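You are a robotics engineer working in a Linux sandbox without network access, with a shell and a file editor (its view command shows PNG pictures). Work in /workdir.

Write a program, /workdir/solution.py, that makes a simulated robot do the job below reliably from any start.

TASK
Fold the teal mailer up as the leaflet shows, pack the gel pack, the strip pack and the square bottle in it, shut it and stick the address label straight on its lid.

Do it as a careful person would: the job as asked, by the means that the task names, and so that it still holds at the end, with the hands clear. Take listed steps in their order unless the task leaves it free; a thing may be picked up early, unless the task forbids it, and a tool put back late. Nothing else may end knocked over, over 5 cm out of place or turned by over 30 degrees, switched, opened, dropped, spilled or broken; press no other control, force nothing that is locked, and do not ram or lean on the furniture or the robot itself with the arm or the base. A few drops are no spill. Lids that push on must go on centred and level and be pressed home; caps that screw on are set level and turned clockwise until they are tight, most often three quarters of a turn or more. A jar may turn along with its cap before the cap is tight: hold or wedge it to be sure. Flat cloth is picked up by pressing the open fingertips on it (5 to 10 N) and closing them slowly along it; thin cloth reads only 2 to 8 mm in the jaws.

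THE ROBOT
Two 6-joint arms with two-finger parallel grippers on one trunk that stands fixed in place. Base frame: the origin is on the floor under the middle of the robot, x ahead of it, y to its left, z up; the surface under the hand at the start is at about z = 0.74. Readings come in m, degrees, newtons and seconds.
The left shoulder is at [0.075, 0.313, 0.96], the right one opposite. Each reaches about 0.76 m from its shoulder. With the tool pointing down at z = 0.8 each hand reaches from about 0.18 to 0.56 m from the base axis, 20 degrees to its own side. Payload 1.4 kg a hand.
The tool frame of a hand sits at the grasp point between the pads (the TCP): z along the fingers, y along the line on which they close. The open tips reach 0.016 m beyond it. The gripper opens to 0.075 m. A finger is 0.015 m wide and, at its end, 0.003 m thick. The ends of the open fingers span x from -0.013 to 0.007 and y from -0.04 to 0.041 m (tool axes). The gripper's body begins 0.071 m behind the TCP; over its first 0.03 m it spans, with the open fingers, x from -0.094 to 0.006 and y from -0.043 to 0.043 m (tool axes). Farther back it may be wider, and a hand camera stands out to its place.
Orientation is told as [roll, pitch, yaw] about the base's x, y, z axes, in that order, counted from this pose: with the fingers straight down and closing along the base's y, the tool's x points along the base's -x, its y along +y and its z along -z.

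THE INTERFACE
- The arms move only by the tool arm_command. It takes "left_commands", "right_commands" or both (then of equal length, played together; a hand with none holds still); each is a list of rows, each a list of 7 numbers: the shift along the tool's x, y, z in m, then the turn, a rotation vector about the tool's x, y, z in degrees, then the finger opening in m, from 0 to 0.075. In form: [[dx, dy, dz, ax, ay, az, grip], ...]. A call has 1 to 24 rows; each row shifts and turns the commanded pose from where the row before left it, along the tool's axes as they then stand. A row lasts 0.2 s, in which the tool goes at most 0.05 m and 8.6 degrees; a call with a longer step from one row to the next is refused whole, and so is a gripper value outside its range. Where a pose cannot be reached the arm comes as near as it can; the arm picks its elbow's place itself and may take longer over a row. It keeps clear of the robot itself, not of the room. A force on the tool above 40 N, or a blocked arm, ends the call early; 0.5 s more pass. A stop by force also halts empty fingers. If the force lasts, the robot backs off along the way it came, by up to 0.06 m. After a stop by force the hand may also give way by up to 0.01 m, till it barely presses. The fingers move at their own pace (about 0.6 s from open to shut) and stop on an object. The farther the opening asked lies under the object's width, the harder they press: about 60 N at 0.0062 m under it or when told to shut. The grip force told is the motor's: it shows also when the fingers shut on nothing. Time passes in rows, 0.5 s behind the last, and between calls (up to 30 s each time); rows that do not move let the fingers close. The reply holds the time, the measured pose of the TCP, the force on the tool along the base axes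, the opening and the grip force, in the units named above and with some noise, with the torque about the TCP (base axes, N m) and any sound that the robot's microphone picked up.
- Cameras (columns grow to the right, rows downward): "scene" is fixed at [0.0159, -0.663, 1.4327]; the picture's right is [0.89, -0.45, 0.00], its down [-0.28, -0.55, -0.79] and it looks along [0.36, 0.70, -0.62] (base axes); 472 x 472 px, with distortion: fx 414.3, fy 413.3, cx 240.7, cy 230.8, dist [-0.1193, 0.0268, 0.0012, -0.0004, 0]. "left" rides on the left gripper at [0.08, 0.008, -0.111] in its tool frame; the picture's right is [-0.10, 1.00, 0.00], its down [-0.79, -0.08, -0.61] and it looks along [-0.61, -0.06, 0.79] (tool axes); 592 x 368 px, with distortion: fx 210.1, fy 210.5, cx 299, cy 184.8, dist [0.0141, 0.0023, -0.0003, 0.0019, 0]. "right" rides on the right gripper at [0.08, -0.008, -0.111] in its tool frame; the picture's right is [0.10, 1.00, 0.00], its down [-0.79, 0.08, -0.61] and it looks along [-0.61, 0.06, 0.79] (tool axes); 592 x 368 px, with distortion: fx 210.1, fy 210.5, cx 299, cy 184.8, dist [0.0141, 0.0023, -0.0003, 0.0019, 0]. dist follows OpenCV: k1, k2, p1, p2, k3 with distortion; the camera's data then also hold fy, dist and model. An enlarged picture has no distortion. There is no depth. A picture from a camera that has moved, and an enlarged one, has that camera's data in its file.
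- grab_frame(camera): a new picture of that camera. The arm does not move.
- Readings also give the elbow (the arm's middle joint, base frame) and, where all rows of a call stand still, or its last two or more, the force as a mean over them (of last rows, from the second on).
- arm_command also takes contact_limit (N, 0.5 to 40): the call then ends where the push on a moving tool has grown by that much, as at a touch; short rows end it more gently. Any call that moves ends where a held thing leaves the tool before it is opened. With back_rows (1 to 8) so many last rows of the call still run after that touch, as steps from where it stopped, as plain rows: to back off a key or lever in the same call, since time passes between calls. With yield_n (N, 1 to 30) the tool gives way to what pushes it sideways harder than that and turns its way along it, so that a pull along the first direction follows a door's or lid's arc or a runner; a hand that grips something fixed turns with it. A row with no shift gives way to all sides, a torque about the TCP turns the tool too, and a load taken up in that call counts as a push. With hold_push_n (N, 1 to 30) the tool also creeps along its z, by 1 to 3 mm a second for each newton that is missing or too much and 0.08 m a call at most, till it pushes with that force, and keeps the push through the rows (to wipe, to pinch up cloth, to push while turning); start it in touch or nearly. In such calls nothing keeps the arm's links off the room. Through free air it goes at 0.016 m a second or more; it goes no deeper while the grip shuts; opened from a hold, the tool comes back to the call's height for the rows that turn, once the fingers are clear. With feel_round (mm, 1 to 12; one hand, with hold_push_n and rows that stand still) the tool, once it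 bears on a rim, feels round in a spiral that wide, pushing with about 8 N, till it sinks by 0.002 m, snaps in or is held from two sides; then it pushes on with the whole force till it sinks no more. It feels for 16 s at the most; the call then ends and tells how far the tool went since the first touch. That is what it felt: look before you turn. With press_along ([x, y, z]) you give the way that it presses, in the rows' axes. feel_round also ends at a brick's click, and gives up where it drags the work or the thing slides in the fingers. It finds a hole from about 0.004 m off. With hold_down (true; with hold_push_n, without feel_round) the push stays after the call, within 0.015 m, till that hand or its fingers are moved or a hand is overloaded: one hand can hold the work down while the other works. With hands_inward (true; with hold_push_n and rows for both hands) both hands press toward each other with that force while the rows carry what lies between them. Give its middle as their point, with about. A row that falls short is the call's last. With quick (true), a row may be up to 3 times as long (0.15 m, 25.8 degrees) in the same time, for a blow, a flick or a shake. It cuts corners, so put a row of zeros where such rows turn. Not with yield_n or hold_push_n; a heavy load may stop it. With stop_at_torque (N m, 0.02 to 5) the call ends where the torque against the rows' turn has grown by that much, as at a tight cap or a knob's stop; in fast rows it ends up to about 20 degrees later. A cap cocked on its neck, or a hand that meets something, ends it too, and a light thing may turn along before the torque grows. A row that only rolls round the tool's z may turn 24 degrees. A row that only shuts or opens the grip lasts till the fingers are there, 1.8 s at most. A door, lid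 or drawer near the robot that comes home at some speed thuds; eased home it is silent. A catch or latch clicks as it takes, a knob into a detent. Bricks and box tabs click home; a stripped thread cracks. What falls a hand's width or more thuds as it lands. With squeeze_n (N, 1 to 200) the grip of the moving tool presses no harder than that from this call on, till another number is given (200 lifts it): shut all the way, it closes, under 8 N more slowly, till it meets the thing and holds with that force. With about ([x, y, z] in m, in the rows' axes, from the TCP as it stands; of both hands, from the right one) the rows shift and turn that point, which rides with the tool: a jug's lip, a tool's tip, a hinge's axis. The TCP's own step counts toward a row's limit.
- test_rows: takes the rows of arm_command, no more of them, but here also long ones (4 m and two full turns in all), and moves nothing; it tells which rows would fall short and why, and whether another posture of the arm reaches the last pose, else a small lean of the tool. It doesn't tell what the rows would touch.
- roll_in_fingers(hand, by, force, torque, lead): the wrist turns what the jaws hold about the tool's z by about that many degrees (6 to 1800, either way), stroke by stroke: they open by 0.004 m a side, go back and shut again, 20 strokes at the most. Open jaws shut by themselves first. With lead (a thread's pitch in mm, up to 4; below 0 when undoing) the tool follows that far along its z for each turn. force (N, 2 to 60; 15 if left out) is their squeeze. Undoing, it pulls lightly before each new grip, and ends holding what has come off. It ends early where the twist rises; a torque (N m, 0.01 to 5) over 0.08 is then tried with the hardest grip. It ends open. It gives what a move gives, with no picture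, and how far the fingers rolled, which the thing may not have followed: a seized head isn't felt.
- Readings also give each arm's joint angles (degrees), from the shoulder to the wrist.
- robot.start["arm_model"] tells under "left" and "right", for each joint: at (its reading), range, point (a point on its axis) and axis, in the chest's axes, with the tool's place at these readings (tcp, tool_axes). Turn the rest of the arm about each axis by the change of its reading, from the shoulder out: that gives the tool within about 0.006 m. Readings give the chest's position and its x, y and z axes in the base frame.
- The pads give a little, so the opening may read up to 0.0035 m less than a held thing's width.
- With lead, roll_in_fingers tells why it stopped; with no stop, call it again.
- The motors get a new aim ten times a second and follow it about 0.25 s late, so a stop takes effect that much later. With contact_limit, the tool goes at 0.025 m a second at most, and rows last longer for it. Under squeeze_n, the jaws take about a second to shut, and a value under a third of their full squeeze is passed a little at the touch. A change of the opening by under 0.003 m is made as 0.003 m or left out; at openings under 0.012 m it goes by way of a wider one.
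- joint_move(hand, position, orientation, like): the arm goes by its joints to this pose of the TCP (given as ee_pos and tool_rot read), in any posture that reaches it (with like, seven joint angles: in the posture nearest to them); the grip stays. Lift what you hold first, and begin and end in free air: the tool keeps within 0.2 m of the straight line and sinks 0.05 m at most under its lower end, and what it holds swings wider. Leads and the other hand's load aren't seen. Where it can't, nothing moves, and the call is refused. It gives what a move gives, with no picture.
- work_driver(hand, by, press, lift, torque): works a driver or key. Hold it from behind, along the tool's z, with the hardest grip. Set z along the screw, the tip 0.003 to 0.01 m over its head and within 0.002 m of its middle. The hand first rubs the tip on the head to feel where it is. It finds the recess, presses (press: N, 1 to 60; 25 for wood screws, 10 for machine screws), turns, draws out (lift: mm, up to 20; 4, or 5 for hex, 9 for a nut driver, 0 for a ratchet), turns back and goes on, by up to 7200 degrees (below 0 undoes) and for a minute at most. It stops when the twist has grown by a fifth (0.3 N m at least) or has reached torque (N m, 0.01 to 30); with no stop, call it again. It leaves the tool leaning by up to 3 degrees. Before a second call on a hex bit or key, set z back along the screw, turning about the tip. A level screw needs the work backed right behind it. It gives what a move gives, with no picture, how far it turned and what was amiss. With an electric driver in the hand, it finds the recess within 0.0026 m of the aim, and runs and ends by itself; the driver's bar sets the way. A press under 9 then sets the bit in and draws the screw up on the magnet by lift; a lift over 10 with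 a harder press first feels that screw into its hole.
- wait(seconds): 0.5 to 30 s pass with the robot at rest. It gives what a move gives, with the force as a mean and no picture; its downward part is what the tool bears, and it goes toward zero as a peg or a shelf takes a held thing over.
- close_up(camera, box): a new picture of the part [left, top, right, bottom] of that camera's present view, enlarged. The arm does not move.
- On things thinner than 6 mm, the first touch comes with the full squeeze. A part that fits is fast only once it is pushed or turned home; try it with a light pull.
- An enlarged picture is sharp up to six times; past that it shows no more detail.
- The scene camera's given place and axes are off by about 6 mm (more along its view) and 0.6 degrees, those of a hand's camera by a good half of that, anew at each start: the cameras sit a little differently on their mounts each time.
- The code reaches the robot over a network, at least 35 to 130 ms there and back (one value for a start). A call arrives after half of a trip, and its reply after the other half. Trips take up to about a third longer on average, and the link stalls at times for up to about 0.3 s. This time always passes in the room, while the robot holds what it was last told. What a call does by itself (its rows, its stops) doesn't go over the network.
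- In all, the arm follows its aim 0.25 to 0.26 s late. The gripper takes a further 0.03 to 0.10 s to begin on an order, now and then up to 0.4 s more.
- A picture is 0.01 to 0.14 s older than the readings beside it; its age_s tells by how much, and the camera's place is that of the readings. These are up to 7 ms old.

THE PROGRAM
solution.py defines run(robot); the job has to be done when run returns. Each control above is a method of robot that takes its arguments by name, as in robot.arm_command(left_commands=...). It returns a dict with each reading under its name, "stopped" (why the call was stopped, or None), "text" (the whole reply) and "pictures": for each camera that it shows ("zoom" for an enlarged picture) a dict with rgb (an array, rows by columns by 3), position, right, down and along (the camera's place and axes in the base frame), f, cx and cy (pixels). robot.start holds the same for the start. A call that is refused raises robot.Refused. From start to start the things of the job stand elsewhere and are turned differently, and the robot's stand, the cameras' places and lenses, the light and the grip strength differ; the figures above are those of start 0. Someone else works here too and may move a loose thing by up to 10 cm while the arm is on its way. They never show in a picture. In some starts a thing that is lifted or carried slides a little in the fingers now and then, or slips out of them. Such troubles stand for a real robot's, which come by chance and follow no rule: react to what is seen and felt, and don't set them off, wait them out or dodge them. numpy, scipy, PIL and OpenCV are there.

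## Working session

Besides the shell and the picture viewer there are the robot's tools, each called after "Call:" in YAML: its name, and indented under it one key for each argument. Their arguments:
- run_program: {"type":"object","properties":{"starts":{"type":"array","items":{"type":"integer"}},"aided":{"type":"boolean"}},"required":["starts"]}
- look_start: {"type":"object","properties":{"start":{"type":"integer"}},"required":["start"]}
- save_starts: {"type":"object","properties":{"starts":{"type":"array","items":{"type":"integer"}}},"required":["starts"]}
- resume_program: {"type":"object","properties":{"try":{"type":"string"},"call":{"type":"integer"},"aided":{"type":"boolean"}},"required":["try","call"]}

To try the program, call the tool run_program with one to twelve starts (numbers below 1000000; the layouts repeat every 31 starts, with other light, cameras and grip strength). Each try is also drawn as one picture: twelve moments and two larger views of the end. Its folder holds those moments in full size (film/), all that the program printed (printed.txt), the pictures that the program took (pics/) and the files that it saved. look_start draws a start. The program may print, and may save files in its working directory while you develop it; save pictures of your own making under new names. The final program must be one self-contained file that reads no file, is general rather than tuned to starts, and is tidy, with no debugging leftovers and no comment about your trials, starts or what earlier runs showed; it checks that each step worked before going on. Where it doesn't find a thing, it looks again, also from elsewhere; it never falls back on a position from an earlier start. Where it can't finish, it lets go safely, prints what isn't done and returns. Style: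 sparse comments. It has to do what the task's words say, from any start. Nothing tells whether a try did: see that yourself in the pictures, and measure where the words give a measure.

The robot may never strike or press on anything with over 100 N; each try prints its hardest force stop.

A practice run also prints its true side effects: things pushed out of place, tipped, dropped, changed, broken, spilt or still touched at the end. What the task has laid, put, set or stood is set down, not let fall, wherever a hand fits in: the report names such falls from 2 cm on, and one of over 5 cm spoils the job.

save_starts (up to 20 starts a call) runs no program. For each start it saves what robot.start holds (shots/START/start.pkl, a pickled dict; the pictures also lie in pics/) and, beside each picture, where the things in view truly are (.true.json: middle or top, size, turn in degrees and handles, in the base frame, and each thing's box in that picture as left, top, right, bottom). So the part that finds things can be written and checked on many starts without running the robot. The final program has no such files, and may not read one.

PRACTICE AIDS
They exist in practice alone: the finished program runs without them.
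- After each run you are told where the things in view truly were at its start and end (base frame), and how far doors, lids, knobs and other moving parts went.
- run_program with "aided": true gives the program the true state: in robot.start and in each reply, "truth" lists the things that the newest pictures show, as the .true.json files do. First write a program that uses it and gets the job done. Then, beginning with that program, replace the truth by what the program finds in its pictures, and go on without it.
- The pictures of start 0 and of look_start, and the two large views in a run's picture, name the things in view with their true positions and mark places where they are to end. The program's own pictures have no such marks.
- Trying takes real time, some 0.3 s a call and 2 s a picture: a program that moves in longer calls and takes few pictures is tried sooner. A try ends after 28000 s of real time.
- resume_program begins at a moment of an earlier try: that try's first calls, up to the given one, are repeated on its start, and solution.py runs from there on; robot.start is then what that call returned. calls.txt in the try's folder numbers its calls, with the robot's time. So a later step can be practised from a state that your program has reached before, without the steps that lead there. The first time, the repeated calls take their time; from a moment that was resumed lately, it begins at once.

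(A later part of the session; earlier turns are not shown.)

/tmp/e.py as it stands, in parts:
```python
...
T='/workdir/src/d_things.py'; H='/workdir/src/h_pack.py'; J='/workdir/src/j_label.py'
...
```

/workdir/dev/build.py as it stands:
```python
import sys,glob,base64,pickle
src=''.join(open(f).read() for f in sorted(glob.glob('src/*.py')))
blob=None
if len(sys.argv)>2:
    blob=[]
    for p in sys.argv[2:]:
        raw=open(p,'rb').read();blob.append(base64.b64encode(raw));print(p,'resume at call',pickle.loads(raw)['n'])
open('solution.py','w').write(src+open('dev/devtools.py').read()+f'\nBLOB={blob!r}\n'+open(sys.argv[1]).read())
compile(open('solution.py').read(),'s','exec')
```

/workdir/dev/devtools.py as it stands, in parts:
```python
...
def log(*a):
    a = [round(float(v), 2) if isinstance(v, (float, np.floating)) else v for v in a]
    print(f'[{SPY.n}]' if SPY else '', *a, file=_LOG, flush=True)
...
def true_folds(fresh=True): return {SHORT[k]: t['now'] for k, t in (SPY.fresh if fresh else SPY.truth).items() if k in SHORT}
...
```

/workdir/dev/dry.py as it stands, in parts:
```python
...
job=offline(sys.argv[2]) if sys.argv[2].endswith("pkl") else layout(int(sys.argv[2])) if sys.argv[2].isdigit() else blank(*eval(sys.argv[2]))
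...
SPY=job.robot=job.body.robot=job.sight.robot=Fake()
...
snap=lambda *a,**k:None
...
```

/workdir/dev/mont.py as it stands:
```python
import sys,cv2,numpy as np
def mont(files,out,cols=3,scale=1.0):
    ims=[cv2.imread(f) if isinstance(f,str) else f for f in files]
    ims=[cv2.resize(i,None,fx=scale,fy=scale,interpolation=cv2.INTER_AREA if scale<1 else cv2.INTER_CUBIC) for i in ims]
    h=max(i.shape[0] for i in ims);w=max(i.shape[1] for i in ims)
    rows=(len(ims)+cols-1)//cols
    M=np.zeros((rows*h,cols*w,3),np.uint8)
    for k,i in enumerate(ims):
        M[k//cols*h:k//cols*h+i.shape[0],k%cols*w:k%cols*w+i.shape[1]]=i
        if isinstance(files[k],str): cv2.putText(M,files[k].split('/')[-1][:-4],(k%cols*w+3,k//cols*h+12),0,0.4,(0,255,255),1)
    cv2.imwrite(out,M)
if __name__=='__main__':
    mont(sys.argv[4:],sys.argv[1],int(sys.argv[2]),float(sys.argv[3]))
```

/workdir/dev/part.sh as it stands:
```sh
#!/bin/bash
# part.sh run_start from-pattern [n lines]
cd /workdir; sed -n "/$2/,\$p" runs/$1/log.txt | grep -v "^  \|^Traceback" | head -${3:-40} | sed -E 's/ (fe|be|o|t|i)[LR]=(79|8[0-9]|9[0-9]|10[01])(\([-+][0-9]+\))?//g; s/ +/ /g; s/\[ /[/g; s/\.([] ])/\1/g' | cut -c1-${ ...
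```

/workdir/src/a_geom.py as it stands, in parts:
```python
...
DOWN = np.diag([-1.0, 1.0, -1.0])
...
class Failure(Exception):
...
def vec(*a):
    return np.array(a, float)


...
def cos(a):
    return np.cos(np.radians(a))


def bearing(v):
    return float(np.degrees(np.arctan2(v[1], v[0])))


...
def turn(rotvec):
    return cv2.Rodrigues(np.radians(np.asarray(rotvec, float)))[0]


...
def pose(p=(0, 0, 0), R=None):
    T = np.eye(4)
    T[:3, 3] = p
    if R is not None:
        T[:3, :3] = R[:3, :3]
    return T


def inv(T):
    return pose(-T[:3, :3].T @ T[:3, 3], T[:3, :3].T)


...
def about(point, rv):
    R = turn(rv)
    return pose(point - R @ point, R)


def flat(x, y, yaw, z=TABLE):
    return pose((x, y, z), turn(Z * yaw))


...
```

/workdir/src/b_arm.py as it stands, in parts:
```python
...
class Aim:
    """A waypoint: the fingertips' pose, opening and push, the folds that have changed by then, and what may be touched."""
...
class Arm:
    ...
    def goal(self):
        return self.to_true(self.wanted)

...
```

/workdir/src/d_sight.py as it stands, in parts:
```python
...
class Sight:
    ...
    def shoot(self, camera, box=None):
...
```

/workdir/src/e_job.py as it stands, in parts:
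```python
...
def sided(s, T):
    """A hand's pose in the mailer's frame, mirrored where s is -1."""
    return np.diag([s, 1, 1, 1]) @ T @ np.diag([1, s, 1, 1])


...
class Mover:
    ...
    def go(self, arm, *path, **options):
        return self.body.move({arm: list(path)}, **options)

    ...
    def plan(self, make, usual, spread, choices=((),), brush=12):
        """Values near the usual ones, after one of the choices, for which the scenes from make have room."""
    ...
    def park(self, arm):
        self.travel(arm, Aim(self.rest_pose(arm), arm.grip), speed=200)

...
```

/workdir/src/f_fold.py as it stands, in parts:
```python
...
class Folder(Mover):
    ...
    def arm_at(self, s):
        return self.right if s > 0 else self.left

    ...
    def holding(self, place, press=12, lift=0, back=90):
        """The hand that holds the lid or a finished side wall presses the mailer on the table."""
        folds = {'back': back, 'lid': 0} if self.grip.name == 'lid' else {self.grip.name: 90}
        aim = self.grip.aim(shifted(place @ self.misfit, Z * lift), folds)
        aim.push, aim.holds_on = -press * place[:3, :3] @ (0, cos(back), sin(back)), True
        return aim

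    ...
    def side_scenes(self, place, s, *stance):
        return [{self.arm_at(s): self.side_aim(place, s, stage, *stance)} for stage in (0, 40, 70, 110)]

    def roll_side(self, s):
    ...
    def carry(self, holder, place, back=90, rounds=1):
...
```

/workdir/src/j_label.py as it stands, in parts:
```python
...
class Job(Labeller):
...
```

```bash
cd /workdir; W=230 dev/part.sh 091_start18 "SAVED ears-1" 60; tail -20 runs/091_start18/log.txt | cut -c1-200
```

```text
[290] SAVED ears-1
[290] plan rolling [34 382 31 -95] [40 36 30 19 5 20] 0.0 
[295] look 0.8 [0 0] err [4.6 -13.1 -0 ] -0.4 front=90(-1) back=90(-0)
[295] plan rolling [-1 31] [35 36 63 11 2 19] 0.64 2l.finger:flap=2 3l.finger:lid=2
[302] look 0.78 [0 0] err [4.6 -13.5 -0 ] -0.5 iL=4(+1) front=90(-1) back=90(-0) tL=4(+1) oL=8(-1)
[303] under [0.397, 0.033, 0.742] -95.0 t0 iL=4 tL=4 oL=8 front=90 | l at [-210.1 -5.1 8.7] goal [-207 -3.8 10.3] F [2 0.8 -0.8] w 0.0
[306] follow 40 -4.54 1.42 l at [-144.4 -0.4 62 ] goal [-147.8 -0.6 58.9] F [3.1 1.7 -4 ] w 42.0
[307] steer 50 0 [-2.1 1 -1.8] 1.51 [-0 0.7 -1 ]
[309] steer 60 1 [0 -2 -2] 3.64 [-0 1.6 -2.7]
[311] steer 70 1 [-1.5 2.4 1.5] 1.64 [0.5 0 -1.1]
[314] follow 100 3.29 2.99 l at [-83.5 0.5 21.1] goal [-87.5 -0.6 19 ] F [-0.9 0.5 -3.3] w 34.8
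[315] rolled [0.397, 0.032, 0.741] -95.0 t0 iL=49 | l at [-83.5 0.5 21.1] goal [-87.5 -0.6 19 ] F [-0.9 0.5 -3.3] w 34.8
[320] shut [0.397, 0.033, 0.741] -95.0 t0 iL=77 | l at [-91.8 1.8 30.2] goal [-95 -0.6 14 ] F [1.3 8.9 -21.7] w 16.8
[324] open [0.397, 0.032, 0.741] -95.0 t0 | l at [-92 3.1 32.2] goal [-92.6 -0.5 29.1] F [-0.3 0.2 -1.6] w 15.9
[328] shut [0.397, 0.033, 0.741] -95.0 t0 | l at [-92 3.2 31.8] goal [-95 -0.6 14 ] F [1.7 8.9 -22.6] w 16.2
[332] open [0.397, 0.033, 0.741] -95.0 t0 | l at [-91.9 4.2 34 ] goal [-92.8 0.9 30.7] F [0 0.3 -2.1] w 15.4
[336] shut [0.396, 0.033, 0.741] -95.0 t0 tL=78 | l at [-90.8 2.9 28.3] goal [-95 -0.6 14 ] F [1 6.9 -18.7] w 15.4
[340] open [0.396, 0.033, 0.741] -95.0 t0 tL=78 | l at [-90.7 3.2 29.6] goal [-91 0.2 27 ] F [0.2 0.5 -2.2] w 15.9
[344] shut [0.395, 0.034, 0.741] -94.0 t0 tL=73 | l at [-94 0.5 23.3] goal [-95 -0.6 14 ] F [0.6 5.6 -15.9] w 14.5
[348] open [0.395, 0.033, 0.741] -94.0 t0 iL=108 tL=70 | l at [-95.7 -2.2 23 ] goal [-94.4 -2.2 21.9] F [0.4 1.5 -2.9] w 14.5
[353] press 3 0 l at [-95.5 -1.6 63 ] goal [-94.7 -0 62 ] F [0.2 1.6 -5.2] w 0.0
[354] press 7 0 l at [-95.4 -2.2 62.2] goal [-94.7 -0 62 ] F [0.1 1.3 -8.6] w 0.0
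[355] press 11 0 l at [-95 -3 61] goal [-94.7 -0 62 ] F [0 1.3 -12.3] w 0.0
[356] press 15 0 l at [-95.6 -4.8 59.9] goal [-94.7 -0 62 ] F [-0 1.4 -16.4] w 0.0
[358] pressed [0.395, 0.033, 0.741] -94.0 t0 tL=70 iL=108 | l at [-97.5 -3.6 81.4] goal [-94.7 -0 82 ] F [-0.3 -1.3 3.1] w 0.0
[362] steer 50 1 [0.2 1.7 1.2] 0.71 [0 0.7 -0.3]
[363] steer 60 0 [-1.4 2 0.1] 0.59 [0 0.7 -0.4]
[364] steer 70 0 [1.2 2.9 0.6] 2.49 [0.4 1.7 -0 ]
[367] follow 100 -0.76 0.5 l at [-89.6 -2.7 18.9] goal [-87.5 -0.6 19 ] F [-0.2 0.8 -1.1] w 35.4
[368] rolled [0.395, 0.033, 0.741] -94.0 t0 iL=107 tL=70 | l at [-89.6 -2.7 18.9] goal [-87.5 -0.6 19 ] F [-0.2 0.8 -1.1] w 35.4
[373] shut [0.395, 0.033, 0.741] -94.0 t0 iL=110 tL=70 | l at [-96.1 -6.6 15.5] goal [-95 -0.6 14 ] F [0.3 3.8 -12 ] w 8.7
[377] open [0.395, 0.033, 0.741] -94.0 t0 iL=109 tL=70 | l at [-96.6 -10.4 14.8] goal [-96.2 -9.3 14 ] F [0.2 1.5 -3.2] w 14.2
[381] shut [0.395, 0.033, 0.741] -94.0 t0 iL=110 tL=70 | l at [-96 -10.6 13.6] goal [-95 -0.6 14 ] F [0.1 4.1 -11.8] w 9.0
[385] open [0.395, 0.033, 0.741] -94.0 t0 iL=109 tL=69 | l at [-96.5 -14.5 12.6] goal [-95.2 -14.2 11.9] F [-0 0.5 -1.6] w 14.5
[389] shut [0.395, 0.034, 0.741] -94.0 t0 iL=111 tL=69 | l at [-97 -9.8 14.2] goal [-95 -0.6 14 ] F [0.3 4 -11.9] w 8.7
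[393] open [0.395, 0.034, 0.741] -94.0 t0 iL=109 tL=70 | l at [-96.8 -14.5 11.8] goal [-96.6 -12.6 12.8] F [-0.2 0.3 -0.9] w 14.5
[397] shut [0.395, 0.034, 0.741] -94.0 t0 iL=111 tL=69 | l at [-97.7 -10.7 12.8] goal [-95 -0.6 14 ] F [0.3 3.9 -11.3] w 8.7
[401] open [0.395, 0.034, 0.741] -94.0 t0 iL=109 tL=69 | l at [-96.5 -14.6 10.5] goal [-97.1 -13.8 11.3] F [-0.2 0.1 -0.8] w 12.5
[406] press 3 0 l at [-95 -2.1 63.5] goal [-94.5 0 62 ] F [0.2 1.8 -5.8] w 0.0
[407] press 7 0 l at [-95 -2.8 62.7] goal [-94.5 0 62 ] F [0.1 1.6 -9 ] w 0.0
[408] press 11 0 l at [-95.1 -3.7 61.7] goal [-94.5 0 62 ] F [-0 1.6 -12.9] w 0.0
[409] press 15 0 l at [-96.1 -5.1 60.5] goal [-94.5 0 62 ] F [-0.1 1.4 -16.5] w 0.0
[411] pressed [0.395, 0.034, 0.741] -94.0 t0 tL=70 iL=108 | l at [-96.1 -1.5 83.7] goal [-94.5 -0 82 ] F [-0.3 -0.9 2 ] w 0.0
[415] steer 50 1 [-1.8 0.2 -1 ] 0.38 [0 0.5 -0.3]
[416] steer 60 0 [0.3 -0.6 -1 ] 0.8 [0 0.6 -0.7]
[418] steer 70 1 [1 2.8 1.4] 4.52 [1 3 0.2]
[421] follow 100 -3.9 1.78 l at [-88.9 -9.1 15.4] goal [-87.5 -0.6 19 ] F [-0.8 0.6 -2.1] w 35.1
[422] rolled [0.395, 0.034, 0.741] -94.0 t0 tL=66 | l at [-88.9 -9.1 15.4] goal [-87.5 -0.6 19 ] F [-0.8 0.6 -2.1] w 35.1
[427] shut [0.395, 0.034, 0.741] -94.0 t0 iL=111 tL=69 | l at [-96.7 -4.5 18.6] goal [-95 -0.6 14 ] F [0.5 4.4 -13.7] w 8.7
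[431] open [0.395, 0.034, 0.741] -94.0 t0 iL=109 tL=69 | l at [-97.4 -8.9 15.6] goal [-96.2 -7.8 17.3] F [-0.3 -0.1 0.2] w 12.5
[435] shut [0.395, 0.034, 0.741] -94.0 t0 iL=111 tL=70 | l at [-96.8 -12.2 12.9] goal [-95 -0.6 14 ] F [0.1 4.1 -11.8] w 8.7
[439] open [0.395, 0.034, 0.741] -94.0 t0 iL=109 tL=69 | l at [-96.5 -15.7 12.4] goal [-96 -15.6 11.3] F [0.2 1.2 -2.7] w 13.6
[443] shut [0.395, 0.034, 0.741] -94.0 t0 iL=111 tL=69 | l at [-97.7 -10 13.6] goal [-95 -0.6 14 ] F [0.5 4 -12.1] w 8.7
[447] open [0.395, 0.034, 0.741] -94.0 t0 iL=109 tL=69 | l at [-98.3 -12.9 12.8] goal [-97.9 -12.9 12.4] F [-0.1 0.4 -1.3] w 12.5
[451] shut [0.396, 0.035, 0.741] -95.0 t0 iL=111 tL=69 | l at [-98.1 -11.4 12.5] goal [-95 -0.6 14 ] F [0.2 3.9 -11.4] w 8.7
[455] open [0.396, 0.035, 0.741] -95.0 t0 iL=109 tL=69 | l at [-96.8 -12.3 12.8] goal [-97.7 -14.1 11.1] F [-0.1 0.4 -2.1] w 14.5
[460] press 3 0 l at [-97.6 -1.6 62.8] goal [-95.7 0 62 ] F [0.6 1.2 -4.9] w 0.0
[461] press 7 0 l at [-97.3 -2.3 62.1] goal [-95.7 0 62 ] F [0.6 1.2 -8.7] w 0.0
[462] press 11 0 l at [-96.9 -3.2 61.4] goal [-95.7 0 62 ] F [0.4 1.4 -12.7] w 0.0
[463] press 15 0 l at [-97.2 -5.1 60.2] goal [-95.7 0 62 ] F [0.1 1.4 -16.6] w 0.0
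[463] press 15 0 l at [-97.2  -5.1  60.2] goal [-95.7   0.   62. ] F [  0.1   1.4 -16.6] w 0.0
[465] pressed [0.396, 0.035, 0.741] -95.0 t0 tR=80 iR=100 oR=90 feR=90 tL=70 beR=90 iL=108 oL=90 feL=90 | l at [-98.4  -0.6  82.5] goal [-95.7  -0.   82. ] F [ 0.  -1.   2.7] w 0.0
[467] Traceback (most recent call last):
  File "solution.py", line 2547, in run
    experiment(restore(BLOB) if BLOB else Job(SPY))
    ~~~~~~~~~~^^^^^^^^^^^^^^^^^^^^^^^^^^^^^^^^^^^^^
  File "solution.py", line 2624, in experiment
    job.fold_sides()
    ~~~~~~~~~~~~~~^^
  File "solution.py", line 1751, in fold_sides
    self.fold_side(-1)
    ~~~~~~~~~~~~~~^^^^
  File "solution.py", line 1740, in fold_side
    self.roll_side(s)
    ~~~~~~~~~~~~~~^^^
  File "solution.py", line 1646, in roll_side
    raise Failure('a side wall does not click home')
<run_path>.Failure: a side wall does not click home

[467] real 1401.97 cpu 44.7
```

```bash
cd /workdir; d=runs/091_start18; rm -f pics/m.png; python3 dev/mont.py pics/m.png 3 1.0 $d/s28*.jpg $d/s315*.jpg $d/s320*.jpg $d/s324*.jpg $d/s336*.jpg $d/s344*.jpg $d/s348*.jpg $d/s358*.jpg; grep -E "^\[(28[0-9]|315|32[04]|336|34[48]|358)\] (pushed|left|ear|rolled|shut|open|pressed)" $d/log.txt | cut -c1-260; echo; for s in 7 23 3 4 16 18 30 20 2 8 11 13; do echo "== $s: $(grep -E '\] (rolled|shut|open|pressed|press) |click' runs/091_start$s/log.txt | awk '{printf "%s ", ($2=="!"?"CLICK":$2)}' | sed 's/shut open/so/g')"; done
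```

```text
[282] ear [0.385, 0.028, 0.741] -95.0 t0 tR=80 iR=101 oR=90 feR=90 beR=90 beL=88 oL=1 | l at [-144.9   14.7   61.9] goal [-144.2   14.3   62.5] F [-1.2 -1.3  1.7] w 0.0
[288] pushed [0.387, 0.027, 0.742] -95.0 t0 tR=80 iR=101 oR=90 feR=90 feL=89 beR=90 front=90 beL=88 oL=1 | l at [-72.2 -54.8  39.7] goal [-71.1 -57.   38. ] F [ 1.   2.3 -1.7] w 0.0
[315] rolled [0.397, 0.032, 0.741] -95.0 t0 iL=49 tR=80 oL=89 iR=101 oR=90 feL=89 tL=98 feR=90 beL=89 beR=90 | l at [-83.5   0.5  21.1] goal [-87.5  -0.6  19. ] F [-0.9  0.5 -3.3] w 34.8
[320] shut [0.397, 0.033, 0.741] -95.0 t0 tL=86 tR=80 iL=77 oL=90 iR=100 oR=90 feR=90 feL=90 beL=90 beR=90 | l at [-91.8   1.8  30.2] goal [-95.   -0.6  14. ] F [  1.3   8.9 -21.7] w 16.8
[324] open [0.397, 0.032, 0.741] -95.0 t0 tL=82 tR=80 iL=83 oL=90 iR=100 oR=90 feR=90 feL=90 beL=90 beR=90 | l at [-92.    3.1  32.2] goal [-92.6  -0.5  29.1] F [-0.3  0.2 -1.6] w 15.9
[336] shut [0.396, 0.033, 0.741] -95.0 t0 tL=78 iL=88 tR=80 oL=90 iR=100 oR=90 feR=90 feL=90 beL=90 beR=90 | l at [-90.8   2.9  28.3] goal [-95.   -0.6  14. ] F [  1.    6.9 -18.7] w 15.4
[344] shut [0.395, 0.034, 0.741] -94.0 t0 iL=98 oL=90 tR=80 tL=73 iR=100 oR=90 feR=90 feL=90 beL=90 beR=90 | l at [-94.    0.5  23.3] goal [-95.   -0.6  14. ] F [  0.6   5.6 -15.9] w 14.5
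[348] open [0.395, 0.033, 0.741] -94.0 t0 iL=108 oL=90 tR=80 iR=100 tL=70 oR=90 feL=90 feR=90 beL=90 beR=90 | l at [-95.7  -2.2  23. ] goal [-94.4  -2.2  21.9] F [ 0.4  1.5 -2.9] w 14.5
[358] pressed [0.395, 0.033, 0.741] -94.0 t0 tR=80 iR=100 oR=90 feR=90 tL=70 beR=90 iL=108 oL=90 feL=90 | l at [-97.5  -3.6  81.4] goal [-94.7  -0.   82. ] F [-0.3 -1.3  3.1] w 0.0

== 7: rolled CLICK so pressed rolled shut CLICK open pressed so 
== 23: rolled CLICK so pressed rolled so so CLICK so pressed so 
== 3: rolled so so so CLICK so pressed rolled shut CLICK open pressed so 
== 4: rolled so so so so press press press press pressed rolled so so so shut CLICK open pressed rolled so so so so CLICK pressed so 
== 16: rolled so so so so press press press press pressed rolled so so so so CLICK press pressed rolled shut CLICK open pressed so 
== 18: rolled so CLICK so pressed rolled so so so so press press press press pressed rolled so so so so press press press press pressed rolled so so so so press press press press pressed Failure('a a 
== 30: rolled so so so so press press press press pressed rolled so so so CLICK so pressed rolled so so so so press press press press pressed rolled so so so so press press press press pressed rolled CLICK so pressed so 
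== 20: rolled shut CLICK open pressed rolled so CLICK so pressed so 
== 2: rolled so so so so press press press press pressed rolled so so so so press press press press pressed rolled so CLICK so pressed rolled so so so so press press press press pressed rolled so so CLICK so pressed so 
== 8: rolled so so so CLICK so pressed rolled so CLICK so pressed so 
== 11: rolled shut CLICK open pressed rolled shut CLICK open pressed so 
== 13: rolled so so so so press press press press pressed rolled so so so so press press press press pressed rolled so so so so CLICK pressed rolled so so CLICK so pressed so 
```

View /workdir/pics/m.png

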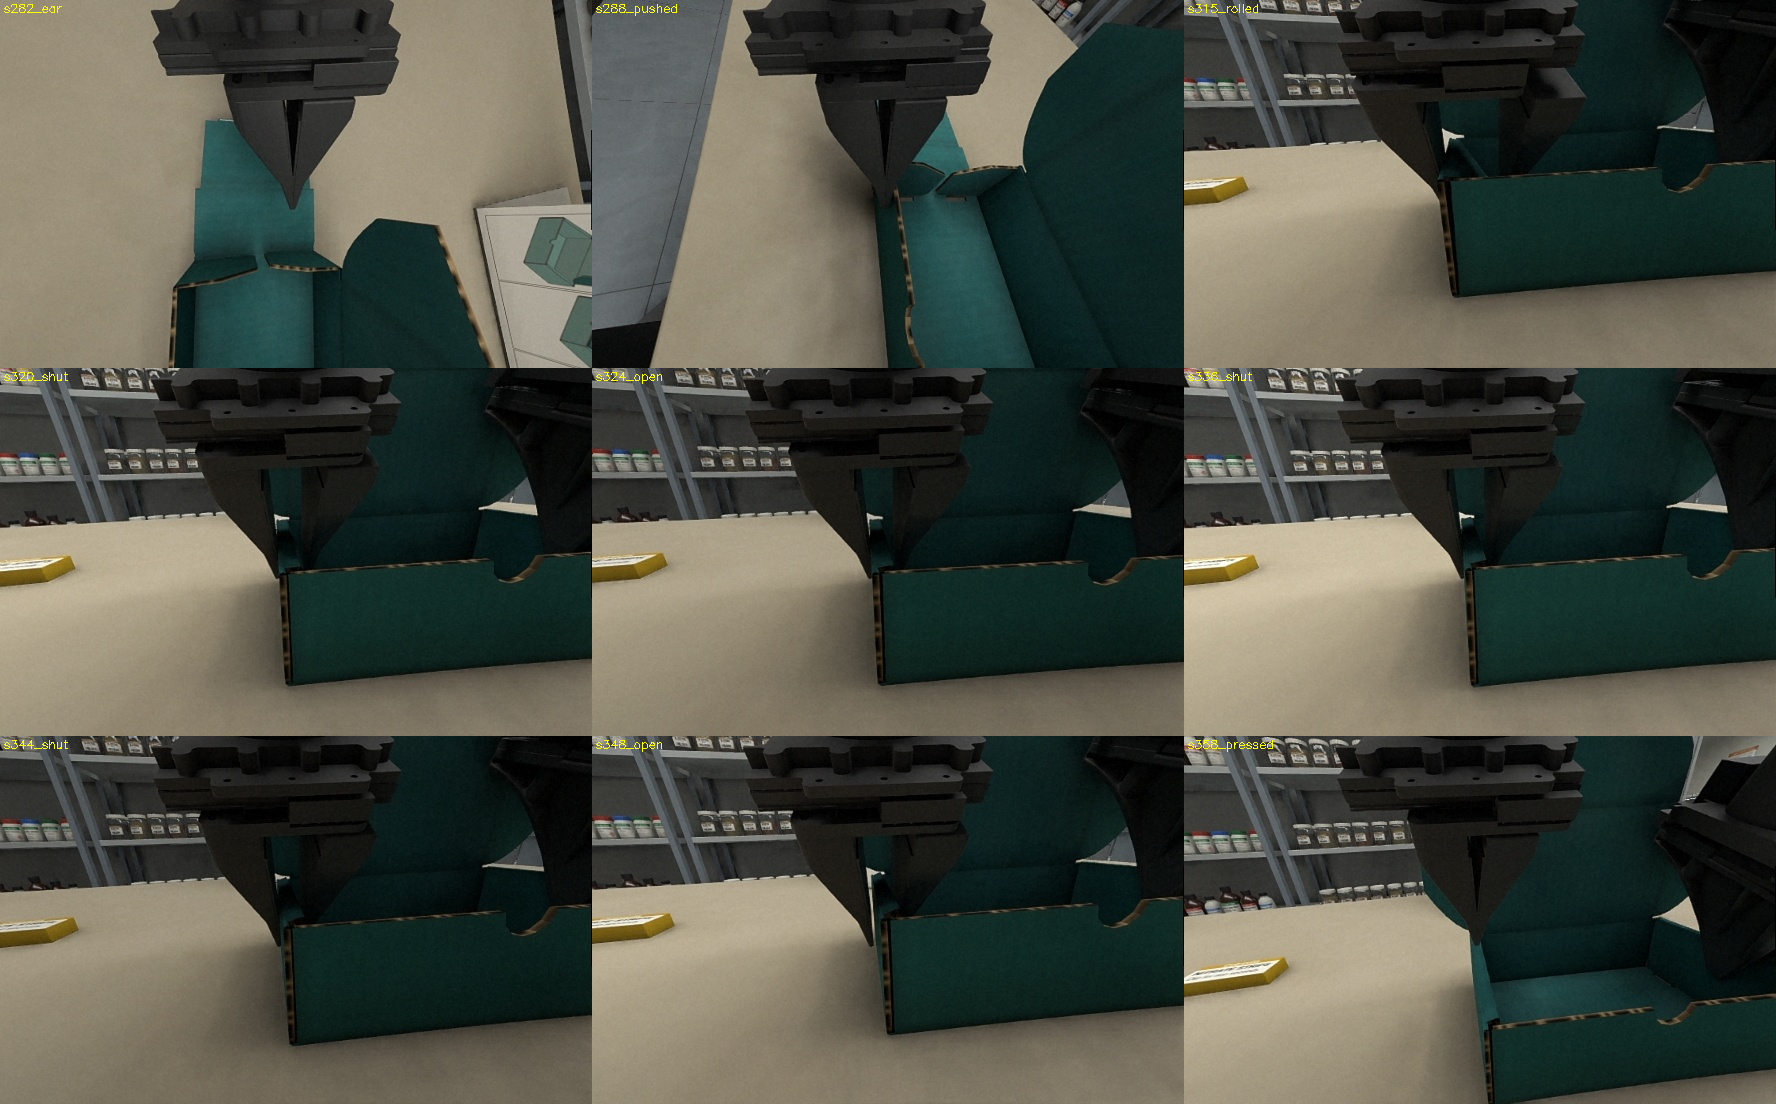

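```bash
cd /workdir; cat > dev/latch.py <<'E'
import sys,re
for d in sys.argv[1:]:
    print('==',d); out='';side=None
    for l in open(d+'/log.txt'):
        m=re.match(r'\[(\d+)\] (rolled|shut|open|pressed) (.*)\| (.) at \[(.*?)\] goal.*F \[(.*?)\] w (.*)',l)
        if 'click' in l and '!' in l: out+=' CLICK'+str(l.count('click'))
        if 'SAVED tray' in l: break
        if m:
            s=m[4].upper(); f=dict(re.findall(r'(\w+)=(-?\d+)',m[3])); p=[float(x) for x in m[5].split()]; F=[float(x) for x in m[6].split()]
            if m[2]=='rolled': print(out); out=f'{s} [{m[1]}] '
            g=lambda k:f.get(k,'?')
            ex=''.join(f' {k}{f[k]}' for k in ('front','back','fe'+s,'be'+s,'o'+s) if k in f and abs(int(f[k])-90)>1)
            out+=f" {m[2][0]}({g('t'+s)},{g('i'+s)}{ex}"+(f" z{p[2]:.0f} F{F[2]:.0f} w{float(m[7]):.1f}" if m[2]=='shut' else '')+')'
    print(out)
E
python3 dev/latch.py runs/091_start*
```

```text
== runs/091_start11

R [231]  r(98,53 front87) s(71,109 front87 z24 F-20 w8.9) CLICK2 o(80,99 front88) p(80,99)
L [315]  r(98,51) s(72,108 z26 F-18 w8.9) CLICK2 o(81,98) p(81,98)
== runs/091_start13

R [244]  r(98,48) s(74,96 z26 F-19 w14.4) o(70,109 front87) s(70,110 front87 z10 F-11 w8.5) o(70,109 front87) s(69,111 front86 z12 F-12 w8.5) o(70,109 front86) s(69,111 front86 z11 F-11 w8.5) o(70,109 front86) p(70,108)
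R [294]  r(70,85 front86 oR88) s(69,111 front86 z16 F-12 w8.9) o(69,109 front86) s(69,111 front86 z10 F-11 w8.5) o(70,108 front86) s(69,111 front86 z11 F-11 w8.5) o(70,107 front86) s(70,110 front86 z11 F-10 w8.5) o(70,109 front86) p(70,108)
R [340]  r(68,84 oR88) s(69,111 front86 z18 F-15 w8.5) o(70,108 front86) s(72,108 front86 z10 F-10 w8.9) o(74,105 front86) s(77,103 front86 z11 F-11 w8.9) o(77,102 front86) s(79,102 front86 z11 F-12 w8.9) o(80,100 front86 back88) CLICK2 p(81,98 back88)
L [454]  r(98,52) s(73,107 z23 F-17 w8.9) o(76,103) s(79,102 z11 F-12 w8.9) o(79,100) CLICK2 s(80,100 z11 F-13 w8.9) o(80,99) p(80,99)
== runs/091_start16

R [260]  r(98,52 front87) s(70,110 front86 back87 z10 F-11 w9.0) o(70,109 front86 back87) s(70,111 front86 back87 z10 F-12 w8.6) o(70,109 front86 back87) s(69,111 front86 back87 z10 F-12 w8.6) o(70,108 front86 back86) s(69,111 front86 back87 z10 F-13 w8.6) o(70,108 front86 back86) p(70,108 back87)
R [308]  r(70,82 front86 back87 oR88) s(72,109 front86 z16 F-14 w9.0) o(74,105 front86) s(77,104 front86 z11 F-13 w8.6) o(77,102 front86 back86) s(78,102 front86 z11 F-13 w8.6) o(78,101 front86 back86) s(79,101 front86 z11 F-13 w9.0) o(79,100 front86 back86) CLICK2 p(80,99 back87)
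L [421]  r(99,51) s(75,105 z21 F-17 w9.0) CLICK2 o(80,99) p(80,99)
== runs/091_start18

R [224]  r(99,50 front86) s(72,108 front86 z17 F-12 w8.7) o(78,102 front86) CLICK2 s(80,101 front87 z11 F-11 w8.7) o(80,99 front88) p(80,99)
L [315]  r(98,49) s(86,77 z30 F-22 w16.8) o(82,83) s(84,80 z32 F-23 w16.2) o(80,86) s(78,88 z28 F-19 w15.4) o(78,89) s(73,98 z23 F-16 w14.5) o(70,108) p(70,108)
L [368]  r(70,107) s(70,110 z16 F-12 w8.7) o(70,109) s(70,110 z14 F-12 w9.0) o(69,109) s(69,111 z14 F-12 w8.7) o(70,109) s(69,111 z13 F-11 w8.7) o(69,109) p(70,108)
L [422]  r(66,91 oL88) s(69,111 z19 F-14 w8.7) o(69,109) s(70,111 z13 F-12 w8.7) o(69,109) s(69,111 z14 F-12 w8.7) o(69,109) s(69,111 z12 F-11 w8.7) o(69,109) p(70,108)
== runs/091_start2

R [259]  r(98,54 front87 back86) s(70,110 front87 back86 z20 F-14 w8.8) o(69,109 front87 back86) s(70,110 front87 back86 z13 F-10 w8.8) o(70,109 front87 back86) s(70,110 front87 back86 z13 F-10 w8.8) o(70,109 front87 back86) s(70,110 front87 back86 z14 F-10 w8.8) o(69,109 front87 back86) p(70,108 back86)
R [313]  r(70,108 front87 back86) s(70,110 front87 back86 z13 F-11 w8.8) o(70,107 front87 back86) s(70,110 front87 back86 z13 F-11 w8.8) o(69,109 front87 back86) s(70,110 front86 back86 z12 F-10 w8.8) o(69,109 front86 back86) s(70,110 front86 back86 z11 F-9 w8.8) o(70,109 front86 back85) p(70,108 back85)
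R [363]  r(70,108 front86 back85) s(72,108 front86 back86 z14 F-11 w8.8) o(74,105 front86 back85) CLICK2 s(80,100 front87 back86 z11 F-9 w8.8) o(80,99 front88 back87) p(80,99 back87)
L [456]  r(98,51) s(86,77 z29 F-22 w17.7) o(80,88) s(76,93 z27 F-20 w15.3) o(70,109) s(71,110 z14 F-13 w8.5) o(69,109) s(70,110 z14 F-14 w8.8) o(70,109) p(70,108)
L [510]  r(70,108) s(72,108 z13 F-12 w8.5) o(75,104) s(79,102 z12 F-12 w8.8) o(79,100) CLICK2 s(80,100 z14 F-15 w8.8) o(80,99) p(80,99)
== runs/091_start20

R [223]  r(99,51 front88 back88) s(76,105 front87 back87 z22 F-14 w9.0) CLICK2 o(81,98 front88 back88) p(81,98 back88)
L [306]  r(98,49) s(79,88 z26 F-19 w16.6) o(79,100) CLICK2 s(81,100 z13 F-14 w8.8) o(81,98) p(81,98)
== runs/091_start23

R [236]  r(99,49 front87) CLICK2 s(80,100 front87 z12 F-10 w8.9) o(81,98 front88) p(81,98 back88)
L [325]  r(98,51) s(74,106 z20 F-17 w8.6) o(76,103) s(79,102 z12 F-13 w8.9) o(79,100) CLICK2 s(80,101 z12 F-14 w8.6) o(80,99) p(80,99)
== runs/091_start3

R [245]  r(98,49 front87) s(69,111 front86 z20 F-14 w8.6) o(70,108 front86) s(73,107 front86 z13 F-10 w9.1) o(75,104 front86) s(77,103 front86 z13 F-10 w8.6) o(78,102 front86) CLICK2 s(80,101 front86 z12 F-11 w8.6) o(80,100 front88) p(80,100 back87)
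L [353]  r(98,54) s(75,105 z25 F-18 w9.0) CLICK2 o(80,99) p(80,99)
== runs/091_start30

R [240]  r(99,54 front88) s(71,109 front87 z23 F-10 w9.0) o(69,109 front87) s(69,111 front87 z14 F-7 w9.0) o(69,109 front87) s(70,110 front87 z16 F-8 w9.0) o(69,109 front87) s(70,110 front87 z14 F-8 w9.3) o(69,109 front87) p(70,109)
R [294]  r(68,87 front87 oR88) s(73,107 front87 z16 F-8 w8.6) o(75,104 front87) s(79,102 front87 z10 F-7 w9.0) o(79,100 front87) s(79,101 front87 z13 F-8 w9.0) o(80,100 front87) CLICK2 s(80,100 front87 z11 F-8 w9.0) o(80,99 front88) p(80,99)
L [397]  r(99,50) s(69,111 z21 F-15 w8.6) o(69,109) s(69,111 z12 F-11 w8.6) o(70,108) s(69,111 z12 F-11 w8.6) o(70,108) s(69,111 z12 F-11 w8.6) o(70,108) p(70,107)
L [452]  r(68,85 oL88) s(69,111 z17 F-12 w8.6) o(70,107) s(71,110 z13 F-11 w8.6) o(70,109) s(69,111 z11 F-11 w8.6) o(70,108) s(69,111 z12 F-11 w8.6) o(70,108) p(70,107)
L [505]  r(68,85 oL88) CLICK2 s(80,101 z11 F-10 w9.0) o(80,100) p(80,100)
== runs/091_start4

R [234]  r(98,53 front87) s(70,110 front86 z11 F-12 w8.5) o(70,109 front86 back87) s(70,110 front86 z12 F-12 w9.2) o(70,109 front86) s(69,111 front86 z12 F-13 w8.7) o(70,108 front86 back86) s(69,111 front86 z12 F-13 w8.7) o(70,107 front86 back87) p(70,107 back87)
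R [288]  r(68,84 front86 oR88) s(70,110 front86 z17 F-15 w8.7) o(70,109 front86) s(69,111 front86 z12 F-13 w8.8) o(70,104 front86) s(70,110 front86 z16 F-14 w8.7) o(70,106 front86) s(70,110 front86 z18 F-15 w8.8) CLICK2 o(80,99 front88) p(80,99 back87)
L [404]  r(99,49 feL94) s(71,109 z15 F-12 w8.7) o(69,109) s(72,109 z11 F-11 w8.8) o(76,104) s(77,103 z12 F-13 w8.7) o(78,102) s(79,102 z11 F-11 w8.7) o(78,101) CLICK2 p(81,99)
== runs/091_start7

R [228]  r(99,51 front87) CLICK2 s(82,99 front88 z15 F-10 w8.9) o(82,98 front88) p(82,98 back88)
L [314]  r(98,50) s(78,102 z20 F-16 w8.9) CLICK2 o(82,98) p(82,98)
== runs/091_start8

R [253]  r(99,49 front88 back87) s(69,111 front88 back85 z14 F-13 w8.6) o(70,107 front88 back85) s(72,109 front88 back85 z12 F-13 w8.6) o(75,104 front88 back85) s(78,103 front88 back85 z11 F-13 w8.6) o(78,101 front88 back85) CLICK2 s(80,101 front88 back85 z10 F-12 w8.6) o(80,99 front88 back87) p(80,99 back87)
L [360]  r(98,52) s(76,104 z21 F-17 w9.0) o(78,102) CLICK2 s(80,100 z11 F-12 w8.6) o(80,99) p(80,99)
```

```bash
cd /workdir; cat src/e_job.py; cat src/c_room.py | sed -n 1,60p
```

```text
# ---------------------------------------------------------------- planning moves

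def hand(p, yaw, lean=0.0, toward=None):
    """Fingertips at p, the sloping side of the fingers toward yaw, the tips leaning toward a bearing."""
    toward = yaw if toward is None else toward
    return pose(p, turn(vec(sin(toward), -cos(toward), 0) * lean) @ turn(Z * yaw) @ DOWN)


def sided(s, T):
    """A hand's pose in the mailer's frame, mirrored where s is -1."""
    return np.diag([s, 1, 1, 1]) @ T @ np.diag([1, s, 1, 1])


def backed(T, d):
    return T @ pose((0, 0, -d))


def in_reach(arm, T):
    """The pose, drawn toward the shoulder as far as the arm needs."""
    inward = unit((vec(60, 300 * arm.side, 0) - T[:3, 3]) * (1, 1, 0))
    return next((E for d in range(0, 200, 8) if arm.room(E := shifted(T, inward * d)) > 6), T)


def joint_line(arm, A, B):
    a, b = inverse(arm.side, A)[0], inverse(arm.side, B)[0]
    n = int(max(np.linalg.norm(A[:3, 3] - B[:3, 3]) / 28, abs(a - b).max() / 12)) + 1
    swept = [forward(arm.side, a + t * (b - a)) for t in np.arange(1, n) / n]
    straight = [pose(p, T) for p, T in zip(np.linspace(A[:3, 3], B[:3, 3], n + 1)[1:], swept)]
    return (straight if all(arm.room(T) > 1 for T in straight) else swept) + [B]


class Mover:
    # The room wanted: to joint limits, the table, the trunk, things from casing and fingers, and the other arm.
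    ROOM = vec(6, 12, 20, 12, 5, 20)
    edge = 0.0

    def __init__(self, robot):
        self.robot = robot
        self.body = Body(robot)
        self.left, self.right = self.body.left, self.body.right
        self.sight = Sight(robot, self.body)
        self.finder = Finder(self.sight)
        self.places, self.things, self.cards = {}, {}, {}

    def other(self, arm):
        return self.left if arm is self.right else self.right

    def go(self, arm, *path, **options):
        return self.body.move({arm: list(path)}, **options)

    def rest_pose(self, arm):
        return hand((300, 290 * arm.side, 940), -45 * arm.side, 25)

    def way(self, v, s=1):
        return self.sight.place[:3, :3] @ (vec(*v) * (s, 1, 1))

    def card(self, changes):
        """Points on each panel after these changes to the folds and the place."""
        folds = {**self.sight.folds, **changes}
        place = folds.pop('place', self.sight.place)
        key = tuple(folds.values())
        if key not in self.cards:
            if len(self.cards) > 300:
                self.cards.clear()
            self.cards[key] = {name: apply(T, POINTS[name]) for name, T in frames(folds).items()}
        return {name: apply(place, points) for name, points in self.cards[key].items()}

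    def obstacles(self, changes):
        return {name: p[p[:, 2] > TABLE + 8] for name, p in {**self.card(changes), **self.things}.items()}

    def crowding(self, changes):
        """How far the mailer would fall short of room to the things, the trunk and the table's edge."""
        card = np.vstack(list(self.card(changes).values()))[::3]
        gaps = [cKDTree(points).query(card, distance_upper_bound=60)[0].min() for points in self.things.values()]
        gaps += [card[:, 0].min() - 150, apply(changes['place'], block((-70, 70), (-54, 54), (0,)))[:, 0].min() - self.edge + 15]
        return np.maximum(0, 1 - np.array(gaps) / 25)

    def postures(self, arm, aim=None):
        """Where the arm is and, if it pushes, where it is commanded to be."""
        aim = aim or Aim(arm.goal, arm.grip, arm.push)
        poses = [aim.T] + ([bent(arm.side, aim.T, aim.push)] if np.linalg.norm(aim.push) > 3 else [])
        return [Posture(arm.side, T, aim.grip) for T in poses]

    def room(self, scenes):
        """The room of each hand in each scene (arm -> aim); an arm that is left out stays where it is."""
        present, found = {arm: self.postures(arm) for arm in (self.left, self.right)}, []
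        for scene in scenes:
            placed = {**present, **{arm: self.postures(arm, aim) for arm, aim in scene.items()}}
            apart = min(a.gap(b) for a in placed[self.left] for b in placed[self.right])
            parts = self.obstacles({k: v for aim in scene.values() for k, v in aim.folds.items()})
            for arm, aim in scene.items():
                me = placed[arm][0]
                firm, soft = (np.vstack([NOTHING] + [p for name, p in parts.items() if (name in aim.touch) == touched])
                              for touched in (False, True))
                casing, finger = hand_gaps(aim.T, aim.grip, NOTHING if aim.holds_on else firm)
                casing = min(casing, hand_gaps(aim.T, aim.grip, NOTHING if aim.holds_on else soft)[0])
                found.append((min(arm.room(p.T) for p in placed[arm]), me.table_gap(),
                              min(p.trunk_gap() for p in placed[arm]),
                              min(casing, me.link_gap(firm), me.link_gap(soft)), finger, apart))
        return np.array(found)

    def wants(self, scenes):
        """How far the scenes fall short of the room wanted."""
        flips = 0
        for arm in (self.left, self.right):
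            joints = [inverse(arm.side, scene[arm].T)[0][5] for scene in scenes if arm in scene]
            flips += (abs(np.diff(joints)) > 170).sum()
        moved = [self.crowding(aim.folds) for scene in scenes for aim in scene.values() if 'place' in aim.folds]
        return np.r_[np.ravel(moved), np.maximum(0, 1 - self.room(scenes) / self.ROOM).ravel(), 10.0 * flips]

    def plan(self, make, usual, spread, choices=((),), brush=12):
        """Values near the usual ones, after one of the choices, for which the scenes from make have room."""
        def cost(choice, values):
            return np.square(self.wants(make(*choice, *values))).sum()

        found = []
        for choice in sorted(choices, key=lambda choice: cost(choice, usual)):
            values = search(lambda values: self.wants(make(*choice, *values)), usual, spread)
            found.append((cost(choice, values), (*choice, *values)))
            if found[-1][0] < 0.3:
                break
        best = min(found)[1]
        least = self.room(make(*best)).min(0)
        log('plan', make.__name__, np.round(best), least.round(), min(found)[0], why(self, make(*best)))
        if (least < (0, -2, -5, -brush, -brush, -8)).any():
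            raise NoRoom('the hands have no room')
        return best

    def plan_scenes(self, make, *ranges):
        return make(*self.plan(make, *ranges))

    def route(self, arm, T, grip):
        """A clear way from where the hand is to T."""
        A, best = arm.goal, (np.inf, None)
        for rise, out in [(0, 0)] + [(r, o) for o in (0, 70, 150) for r in (30, 70, 120, 180, 240)]:
            tops = [pose((*E[:2, 3], max(E[2, 3], min(A[2, 3], T[2, 3]) + rise)), E) for E in (A, T)]
            tops = [shifted(E, (-out / 3, out * arm.side, 0)) for E in tops] if rise else []
            stops = [A, *tops, T]
            aims = [Aim(E, grip) for P, Q in zip(stops, stops[1:]) for E in joint_line(arm, P, Q)]
            cost = (rise + out) / 500 + 3 * np.square(self.wants([{arm: aim} for aim in aims])[:-7]).sum()
            if cost < best[0]:
                best = cost, aims
            if best[0] < 0.3 + rise / 500:
                break
        if best[0] > 2:
            log('route', arm.name, best[0], self.room([{arm: aim} for aim in best[1]]).min(0).round(), len(best[1]), why(self, [{arm: aim} for aim in best[1]]))
        return best[1]

    def travel(self, arm, aim, *then, **options):
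        if arm.strayed:
            self.body.jump(arm, arm.at)
        return self.go(arm, *self.route(arm, aim.T, aim.grip), *then, **options)

    def park(self, arm):
        self.travel(arm, Aim(self.rest_pose(arm), arm.grip), speed=200)

    def overview(self, arms):
        """Pictures of the table from above, ending in the rest pose."""
        shots = []
        for x, z, lean in ((300, 1010, 0), (470, 1000, 18), (None, None, None)):
            self.body.move({arm: [Aim(hand((x, 300 * arm.side, z), 0, lean) if x else self.rest_pose(arm), 0)]
                            for arm in arms}, speed=200, rest=1)
            shots += [self.sight.shoot(arm.name) for arm in arms]
        return shots

    def note_thing(self, name, place):
        self.places[name] = place
        if name == LABEL:
            self.things[name] = solid(place @ pose((0, 25, -FEEDER_TOP / 2)), (120, 143, FEEDER_TOP), 15)
        else:
            self.things[name] = solid(place @ pose(Z * SIZES[name][2] / 2), SIZES[name])

    def find(self, name, shots, near=None):
        """Looks for a thing in the pictures: on its side of the table, or at a place and then round about it."""
        x, y, _ = np.moveaxis(GRID, 2, 0)
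        table = (x > self.edge) & (x < 820) & (abs(y) < 600)
        if near is None:
            areas = [((y < -100) if name == LABEL else (y > -50), 0.45)]
        else:
            areas = [(np.hypot(x - near[0, 3], y - near[1, 3]) < reach, least) for reach, least in ((22, 0.7), (150, 0.45))]
        for area, least in areas:
            score, place = self.finder.search(name, shots, table & area, self.places)
            if score > least:
                fitted = self.finder.refine(name, shots, place)
                if np.linalg.norm((fitted - place)[:3, 3]) < 22:
                    self.note_thing(name, fitted)
                    log('find', name, score, off(name, fitted))
                    return True
        log('missed', name, score)
        return False

    def survey(self):
        arms = self.left, self.right
        shots = self.overview(arms) + [self.sight.shoot('scene')]
        log('blank', self.sight.find_blank(shots[-3:]))
        for shot in shots[::-1][:3]:
            log('fit', self.sight.fit([shot], (24, 18, 12, 8, 5, 3, 3)))
        for arm in arms:
            self.calibrate(arm)
        for shot in shots:
            self.finder.sort_pixels(shot)
        keep_shots(self, 'survey', shots)
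        self.edge, self.things['border'] = self.finder.free_table(shots)
        far = self.things['border'][(self.things['border'][:, 0] > self.edge + 300) & (abs(self.things['border'][:, 1]) < 450)]
        self.things['leaflet'] = np.vstack([far + (0.3 * z, 0, z) for z in range(15, 200, 25)])
        log('edge', self.edge, far[:, 0].min(), err(self))
        for name in SIZES:
            if not self.find(name, [shot for shot in shots if shot.camera == ('right' if name == LABEL else 'left')]):
                raise Failure(f'the {name} is not to be seen')

    def calibrate(self, arm):
        centre, s, tips = apply(self.sight.place, (0, 40, 0)), arm.side, False
        ahead = bearing(centre - (60, 300 * s, 0))
        for back, height, yaw, lean, toward in ((60, 110, 0, 25, 0), (30, 70, -60, 25, -40), (10, 60, 0, 15, 0),
                                                (50, 70, 70, 25, 50)):
            p = centre + (-back * cos(ahead), -back * sin(ahead), height)
            self.go(arm, Aim(in_reach(arm, hand(p, ahead + s * yaw, lean, ahead + s * toward)), 0 if tips else 75), rest=1)
            tips = tips or self.sight.see_fingertips(arm)
            log('calib', tips, self.sight.fit([self.sight.shoot(arm.name)], (14, 10, 6, 4, 3)))
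        self.go(arm, Aim(self.rest_pose(arm), 0))


def panel_points(outline, step=6.0):
    rim = [a + t * (b - a) for a, b in zip(outline, np.roll(outline, -1, 0))
           for t in np.arange(0, 1, step / np.linalg.norm(b - a))]
    low, high = outline.min(0), outline.max(0)
    inside = [(x, y, HALF) for x in np.arange(low[0] + 4, high[0], 9) for y in np.arange(low[1] + 4, high[1], 9)
              if cv2.pointPolygonTest(outline[:, :2].astype('f4'), (x, y), False) > 0]
    return np.array(rim + inside)


POINTS = {name: panel_points(panel[3]) for name, panel in PANELS.items()}


# ---------------------------------------------------------------- room for the hands

NOTHING = np.zeros((0, 3))


def block(xs, ys, zs):
    return np.array([(x, y, z) for x in xs for y in ys for z in zs], float)


def solid(T, size, step=10.0):
    """Points that fill a cuboid."""
    return apply(T, block(*(np.linspace(-s / 2, s / 2, int(s / step) + 2) for s in size)))


CASING = [block((-94, 6), (-48, 48), (-117, -80)), block((-76, -12), (-32, 32), (-215, -117)),
          block((66, 100), (-22, 22), (-150, -115)), block((-20, 70), (-8, 8), (-140, -120))]
FINGER_CUTS = [block((x, 6), (0, t), (z,)) for z, x, t in ((0, -6, 3), (-22, -24, 8), (-45, -48, 18), (-62, -92, 27),
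                                                           (-80, -94, 28))]
FINGER = [np.vstack(pair) for pair in zip(FINGER_CUTS, FINGER_CUTS[1:])]
CASING_FACES, FINGER_FACES = ([np.unique(ConvexHull(part).equations.round(6), axis=0) for part in parts]
                              for parts in (CASING, FINGER))
CASING_POINTS = np.unique(np.vstack([(p[:, None] + p).reshape(-1, 3) / 2 for p in CASING]), axis=0)
BULK, BULK_RADII = np.array([(87, -8, -136), (-44, -6, -195), (-37, -2, -59)]), vec(31, 52, 88)


def fingers(width):
    return [(part + Y * width / 2) * (1, s, 1) for s in (1, -1) for part in FINGER]


def hand_points(T, width):
    return apply(T, np.vstack([CASING_POINTS] + fingers(width)))


def outside(faces, p):
    return min((p @ H[:, :3].T + H[:, 3]).max(1).min() for H in faces) if len(p) else 50.0


def hand_gaps(T, width, points):
    """How far the nearest of the points lies from the gripper's casing and from its fingers."""
    p = apply(inv(T), points)
    p = p[(abs(p - (0, 0, -105)) < (130, 90, 140)).all(1)]
    near = p[(p[:, 2] > -100) & (p[:, 0] < 30)]
    return (outside(CASING_FACES, p[p[:, 2] < -50]),
            outside(FINGER_FACES, np.c_[near[:, 0], abs(near[:, 1]) - width / 2, near[:, 2]]))


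def link_points(side, T):
    """Points along the middle of the wrist's motor, the wrist and the forearm."""
```

```bash
cd /workdir; cat > exp/e58.py <<'E'
def tab(job, arm, s, tag):
    job.sight.shoot(arm.name); f = true_folds(False); o, t, i = f['outer', s], f['top', s], f['inner', s]
    B = inv(job.sight.place); T = sided(s, B @ arm.at)
    log(tag, f'o{o:.1f} t{t:.1f} i{i:.1f} x{98.3 + 58 * cos(o) + 6.7 * cos(o + t) + 57 * cos(o + t + i):.2f}', 'at', T[:3, 3], f'roll {np.degrees(np.arcsin(T[0, 2])):.1f}', 'F', B[:3, :3] @ arm.force * (s, 1, 1), f'w{arm.width:.1f}', 'tilt', SPY.truth['teal mailer']['tilt'], job.body.clicks)
def latch_side(self, arm, s, low, high, pitch):
    clicks, place = self.body.clicks, self.sight.place
    def straddle(z, width, roll, push=0):
        level = pose((99.8 - width / 2, 0, z), turn(X * pitch) @ turn(Z * 90) @ DOWN)
        return Aim(place @ sided(s, about(vec(99.8, 0, 59.5), Y * -roll) @ level), width, -Z * push)
    self.go(arm, Aim(low, 35))
    self.go(arm, Aim(high, 14), speed=14, rest=1); tab(self, arm, s, 'high')
    self.go(arm, Aim(high, 17.5), straddle(17, 17.5, 0), speed=30, rest=1); tab(self, arm, s, 'down')
    for roll in (3, 6, 8, 10, 11, 12, 13, 14, 15, 16, 17, 18, 20, 17, 14, 11, 8, 4, 0):
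        self.go(arm, straddle(17 + roll / 4, 17.5, roll), spin=4, rest=1); tab(self, arm, s, f'roll{roll}')
        if roll in (10, 16): snap(self, 'roll', (arm.name,))
        if self.body.clicks > clicks: break
    raise Failure('end')
Job.latch_side = latch_side
def experiment(job):
    self, s = job, -1
    arm, holder = self.arm_at(s), self.arm_at(-s)
    def rolling(pitch, *there):
        return [{**scene, holder: self.holding(flat(*there))} for scene in self.side_scenes(flat(*there), s, 0, pitch)[::3]]
    p = self.sight.place
    there = self.plan(rolling, (30, *p[:2, 3], bearing(p[:, 0])), (15, 60, 160, 25))[1:]
    if np.linalg.norm(there[:2] - self.sight.place[:2, 3]) > 25:
        self.park(arm)
    self.carry(holder, flat(*there))
    self.roll_side(s)
E
python3 dev/build.py exp/e58.py runs/091_start18/state_ears-1.pkl; python3 dev/dry.py exp/e58.py runs/091_start18/state_ears-1.pkl | tail -5 | cut -c1-200; python3 dev/build.py exp/e58.py runs/091_start18/state_ears-1.pkl
```

```text
runs/091_start18/state_ears-1.pkl resume at call 290
plan rolling [ 34. 379.  41. -97.] [38. 36. 25. 19.  5. 20.] 0.0 
plan rolling [-7. 35.] [31. 36. 54. 14.  4. 21.] 0.06 
robot time 29 cpu 1.1
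runs/091_start18/state_ears-1.pkl resume at call 290Traceback (most recent call last):
  File "/workdir/dev/dry.py", line 61, in <module>
    try: experiment(job)
         ~~~~~~~~~~^^^^^
  File "<string>", line 29, in experiment
  File "<string>", line 1641, in roll_side
  File "<string>", line 11, in latch_side
  File "<string>", line 2, in tab
NameError: name 'true_folds' is not defined
```

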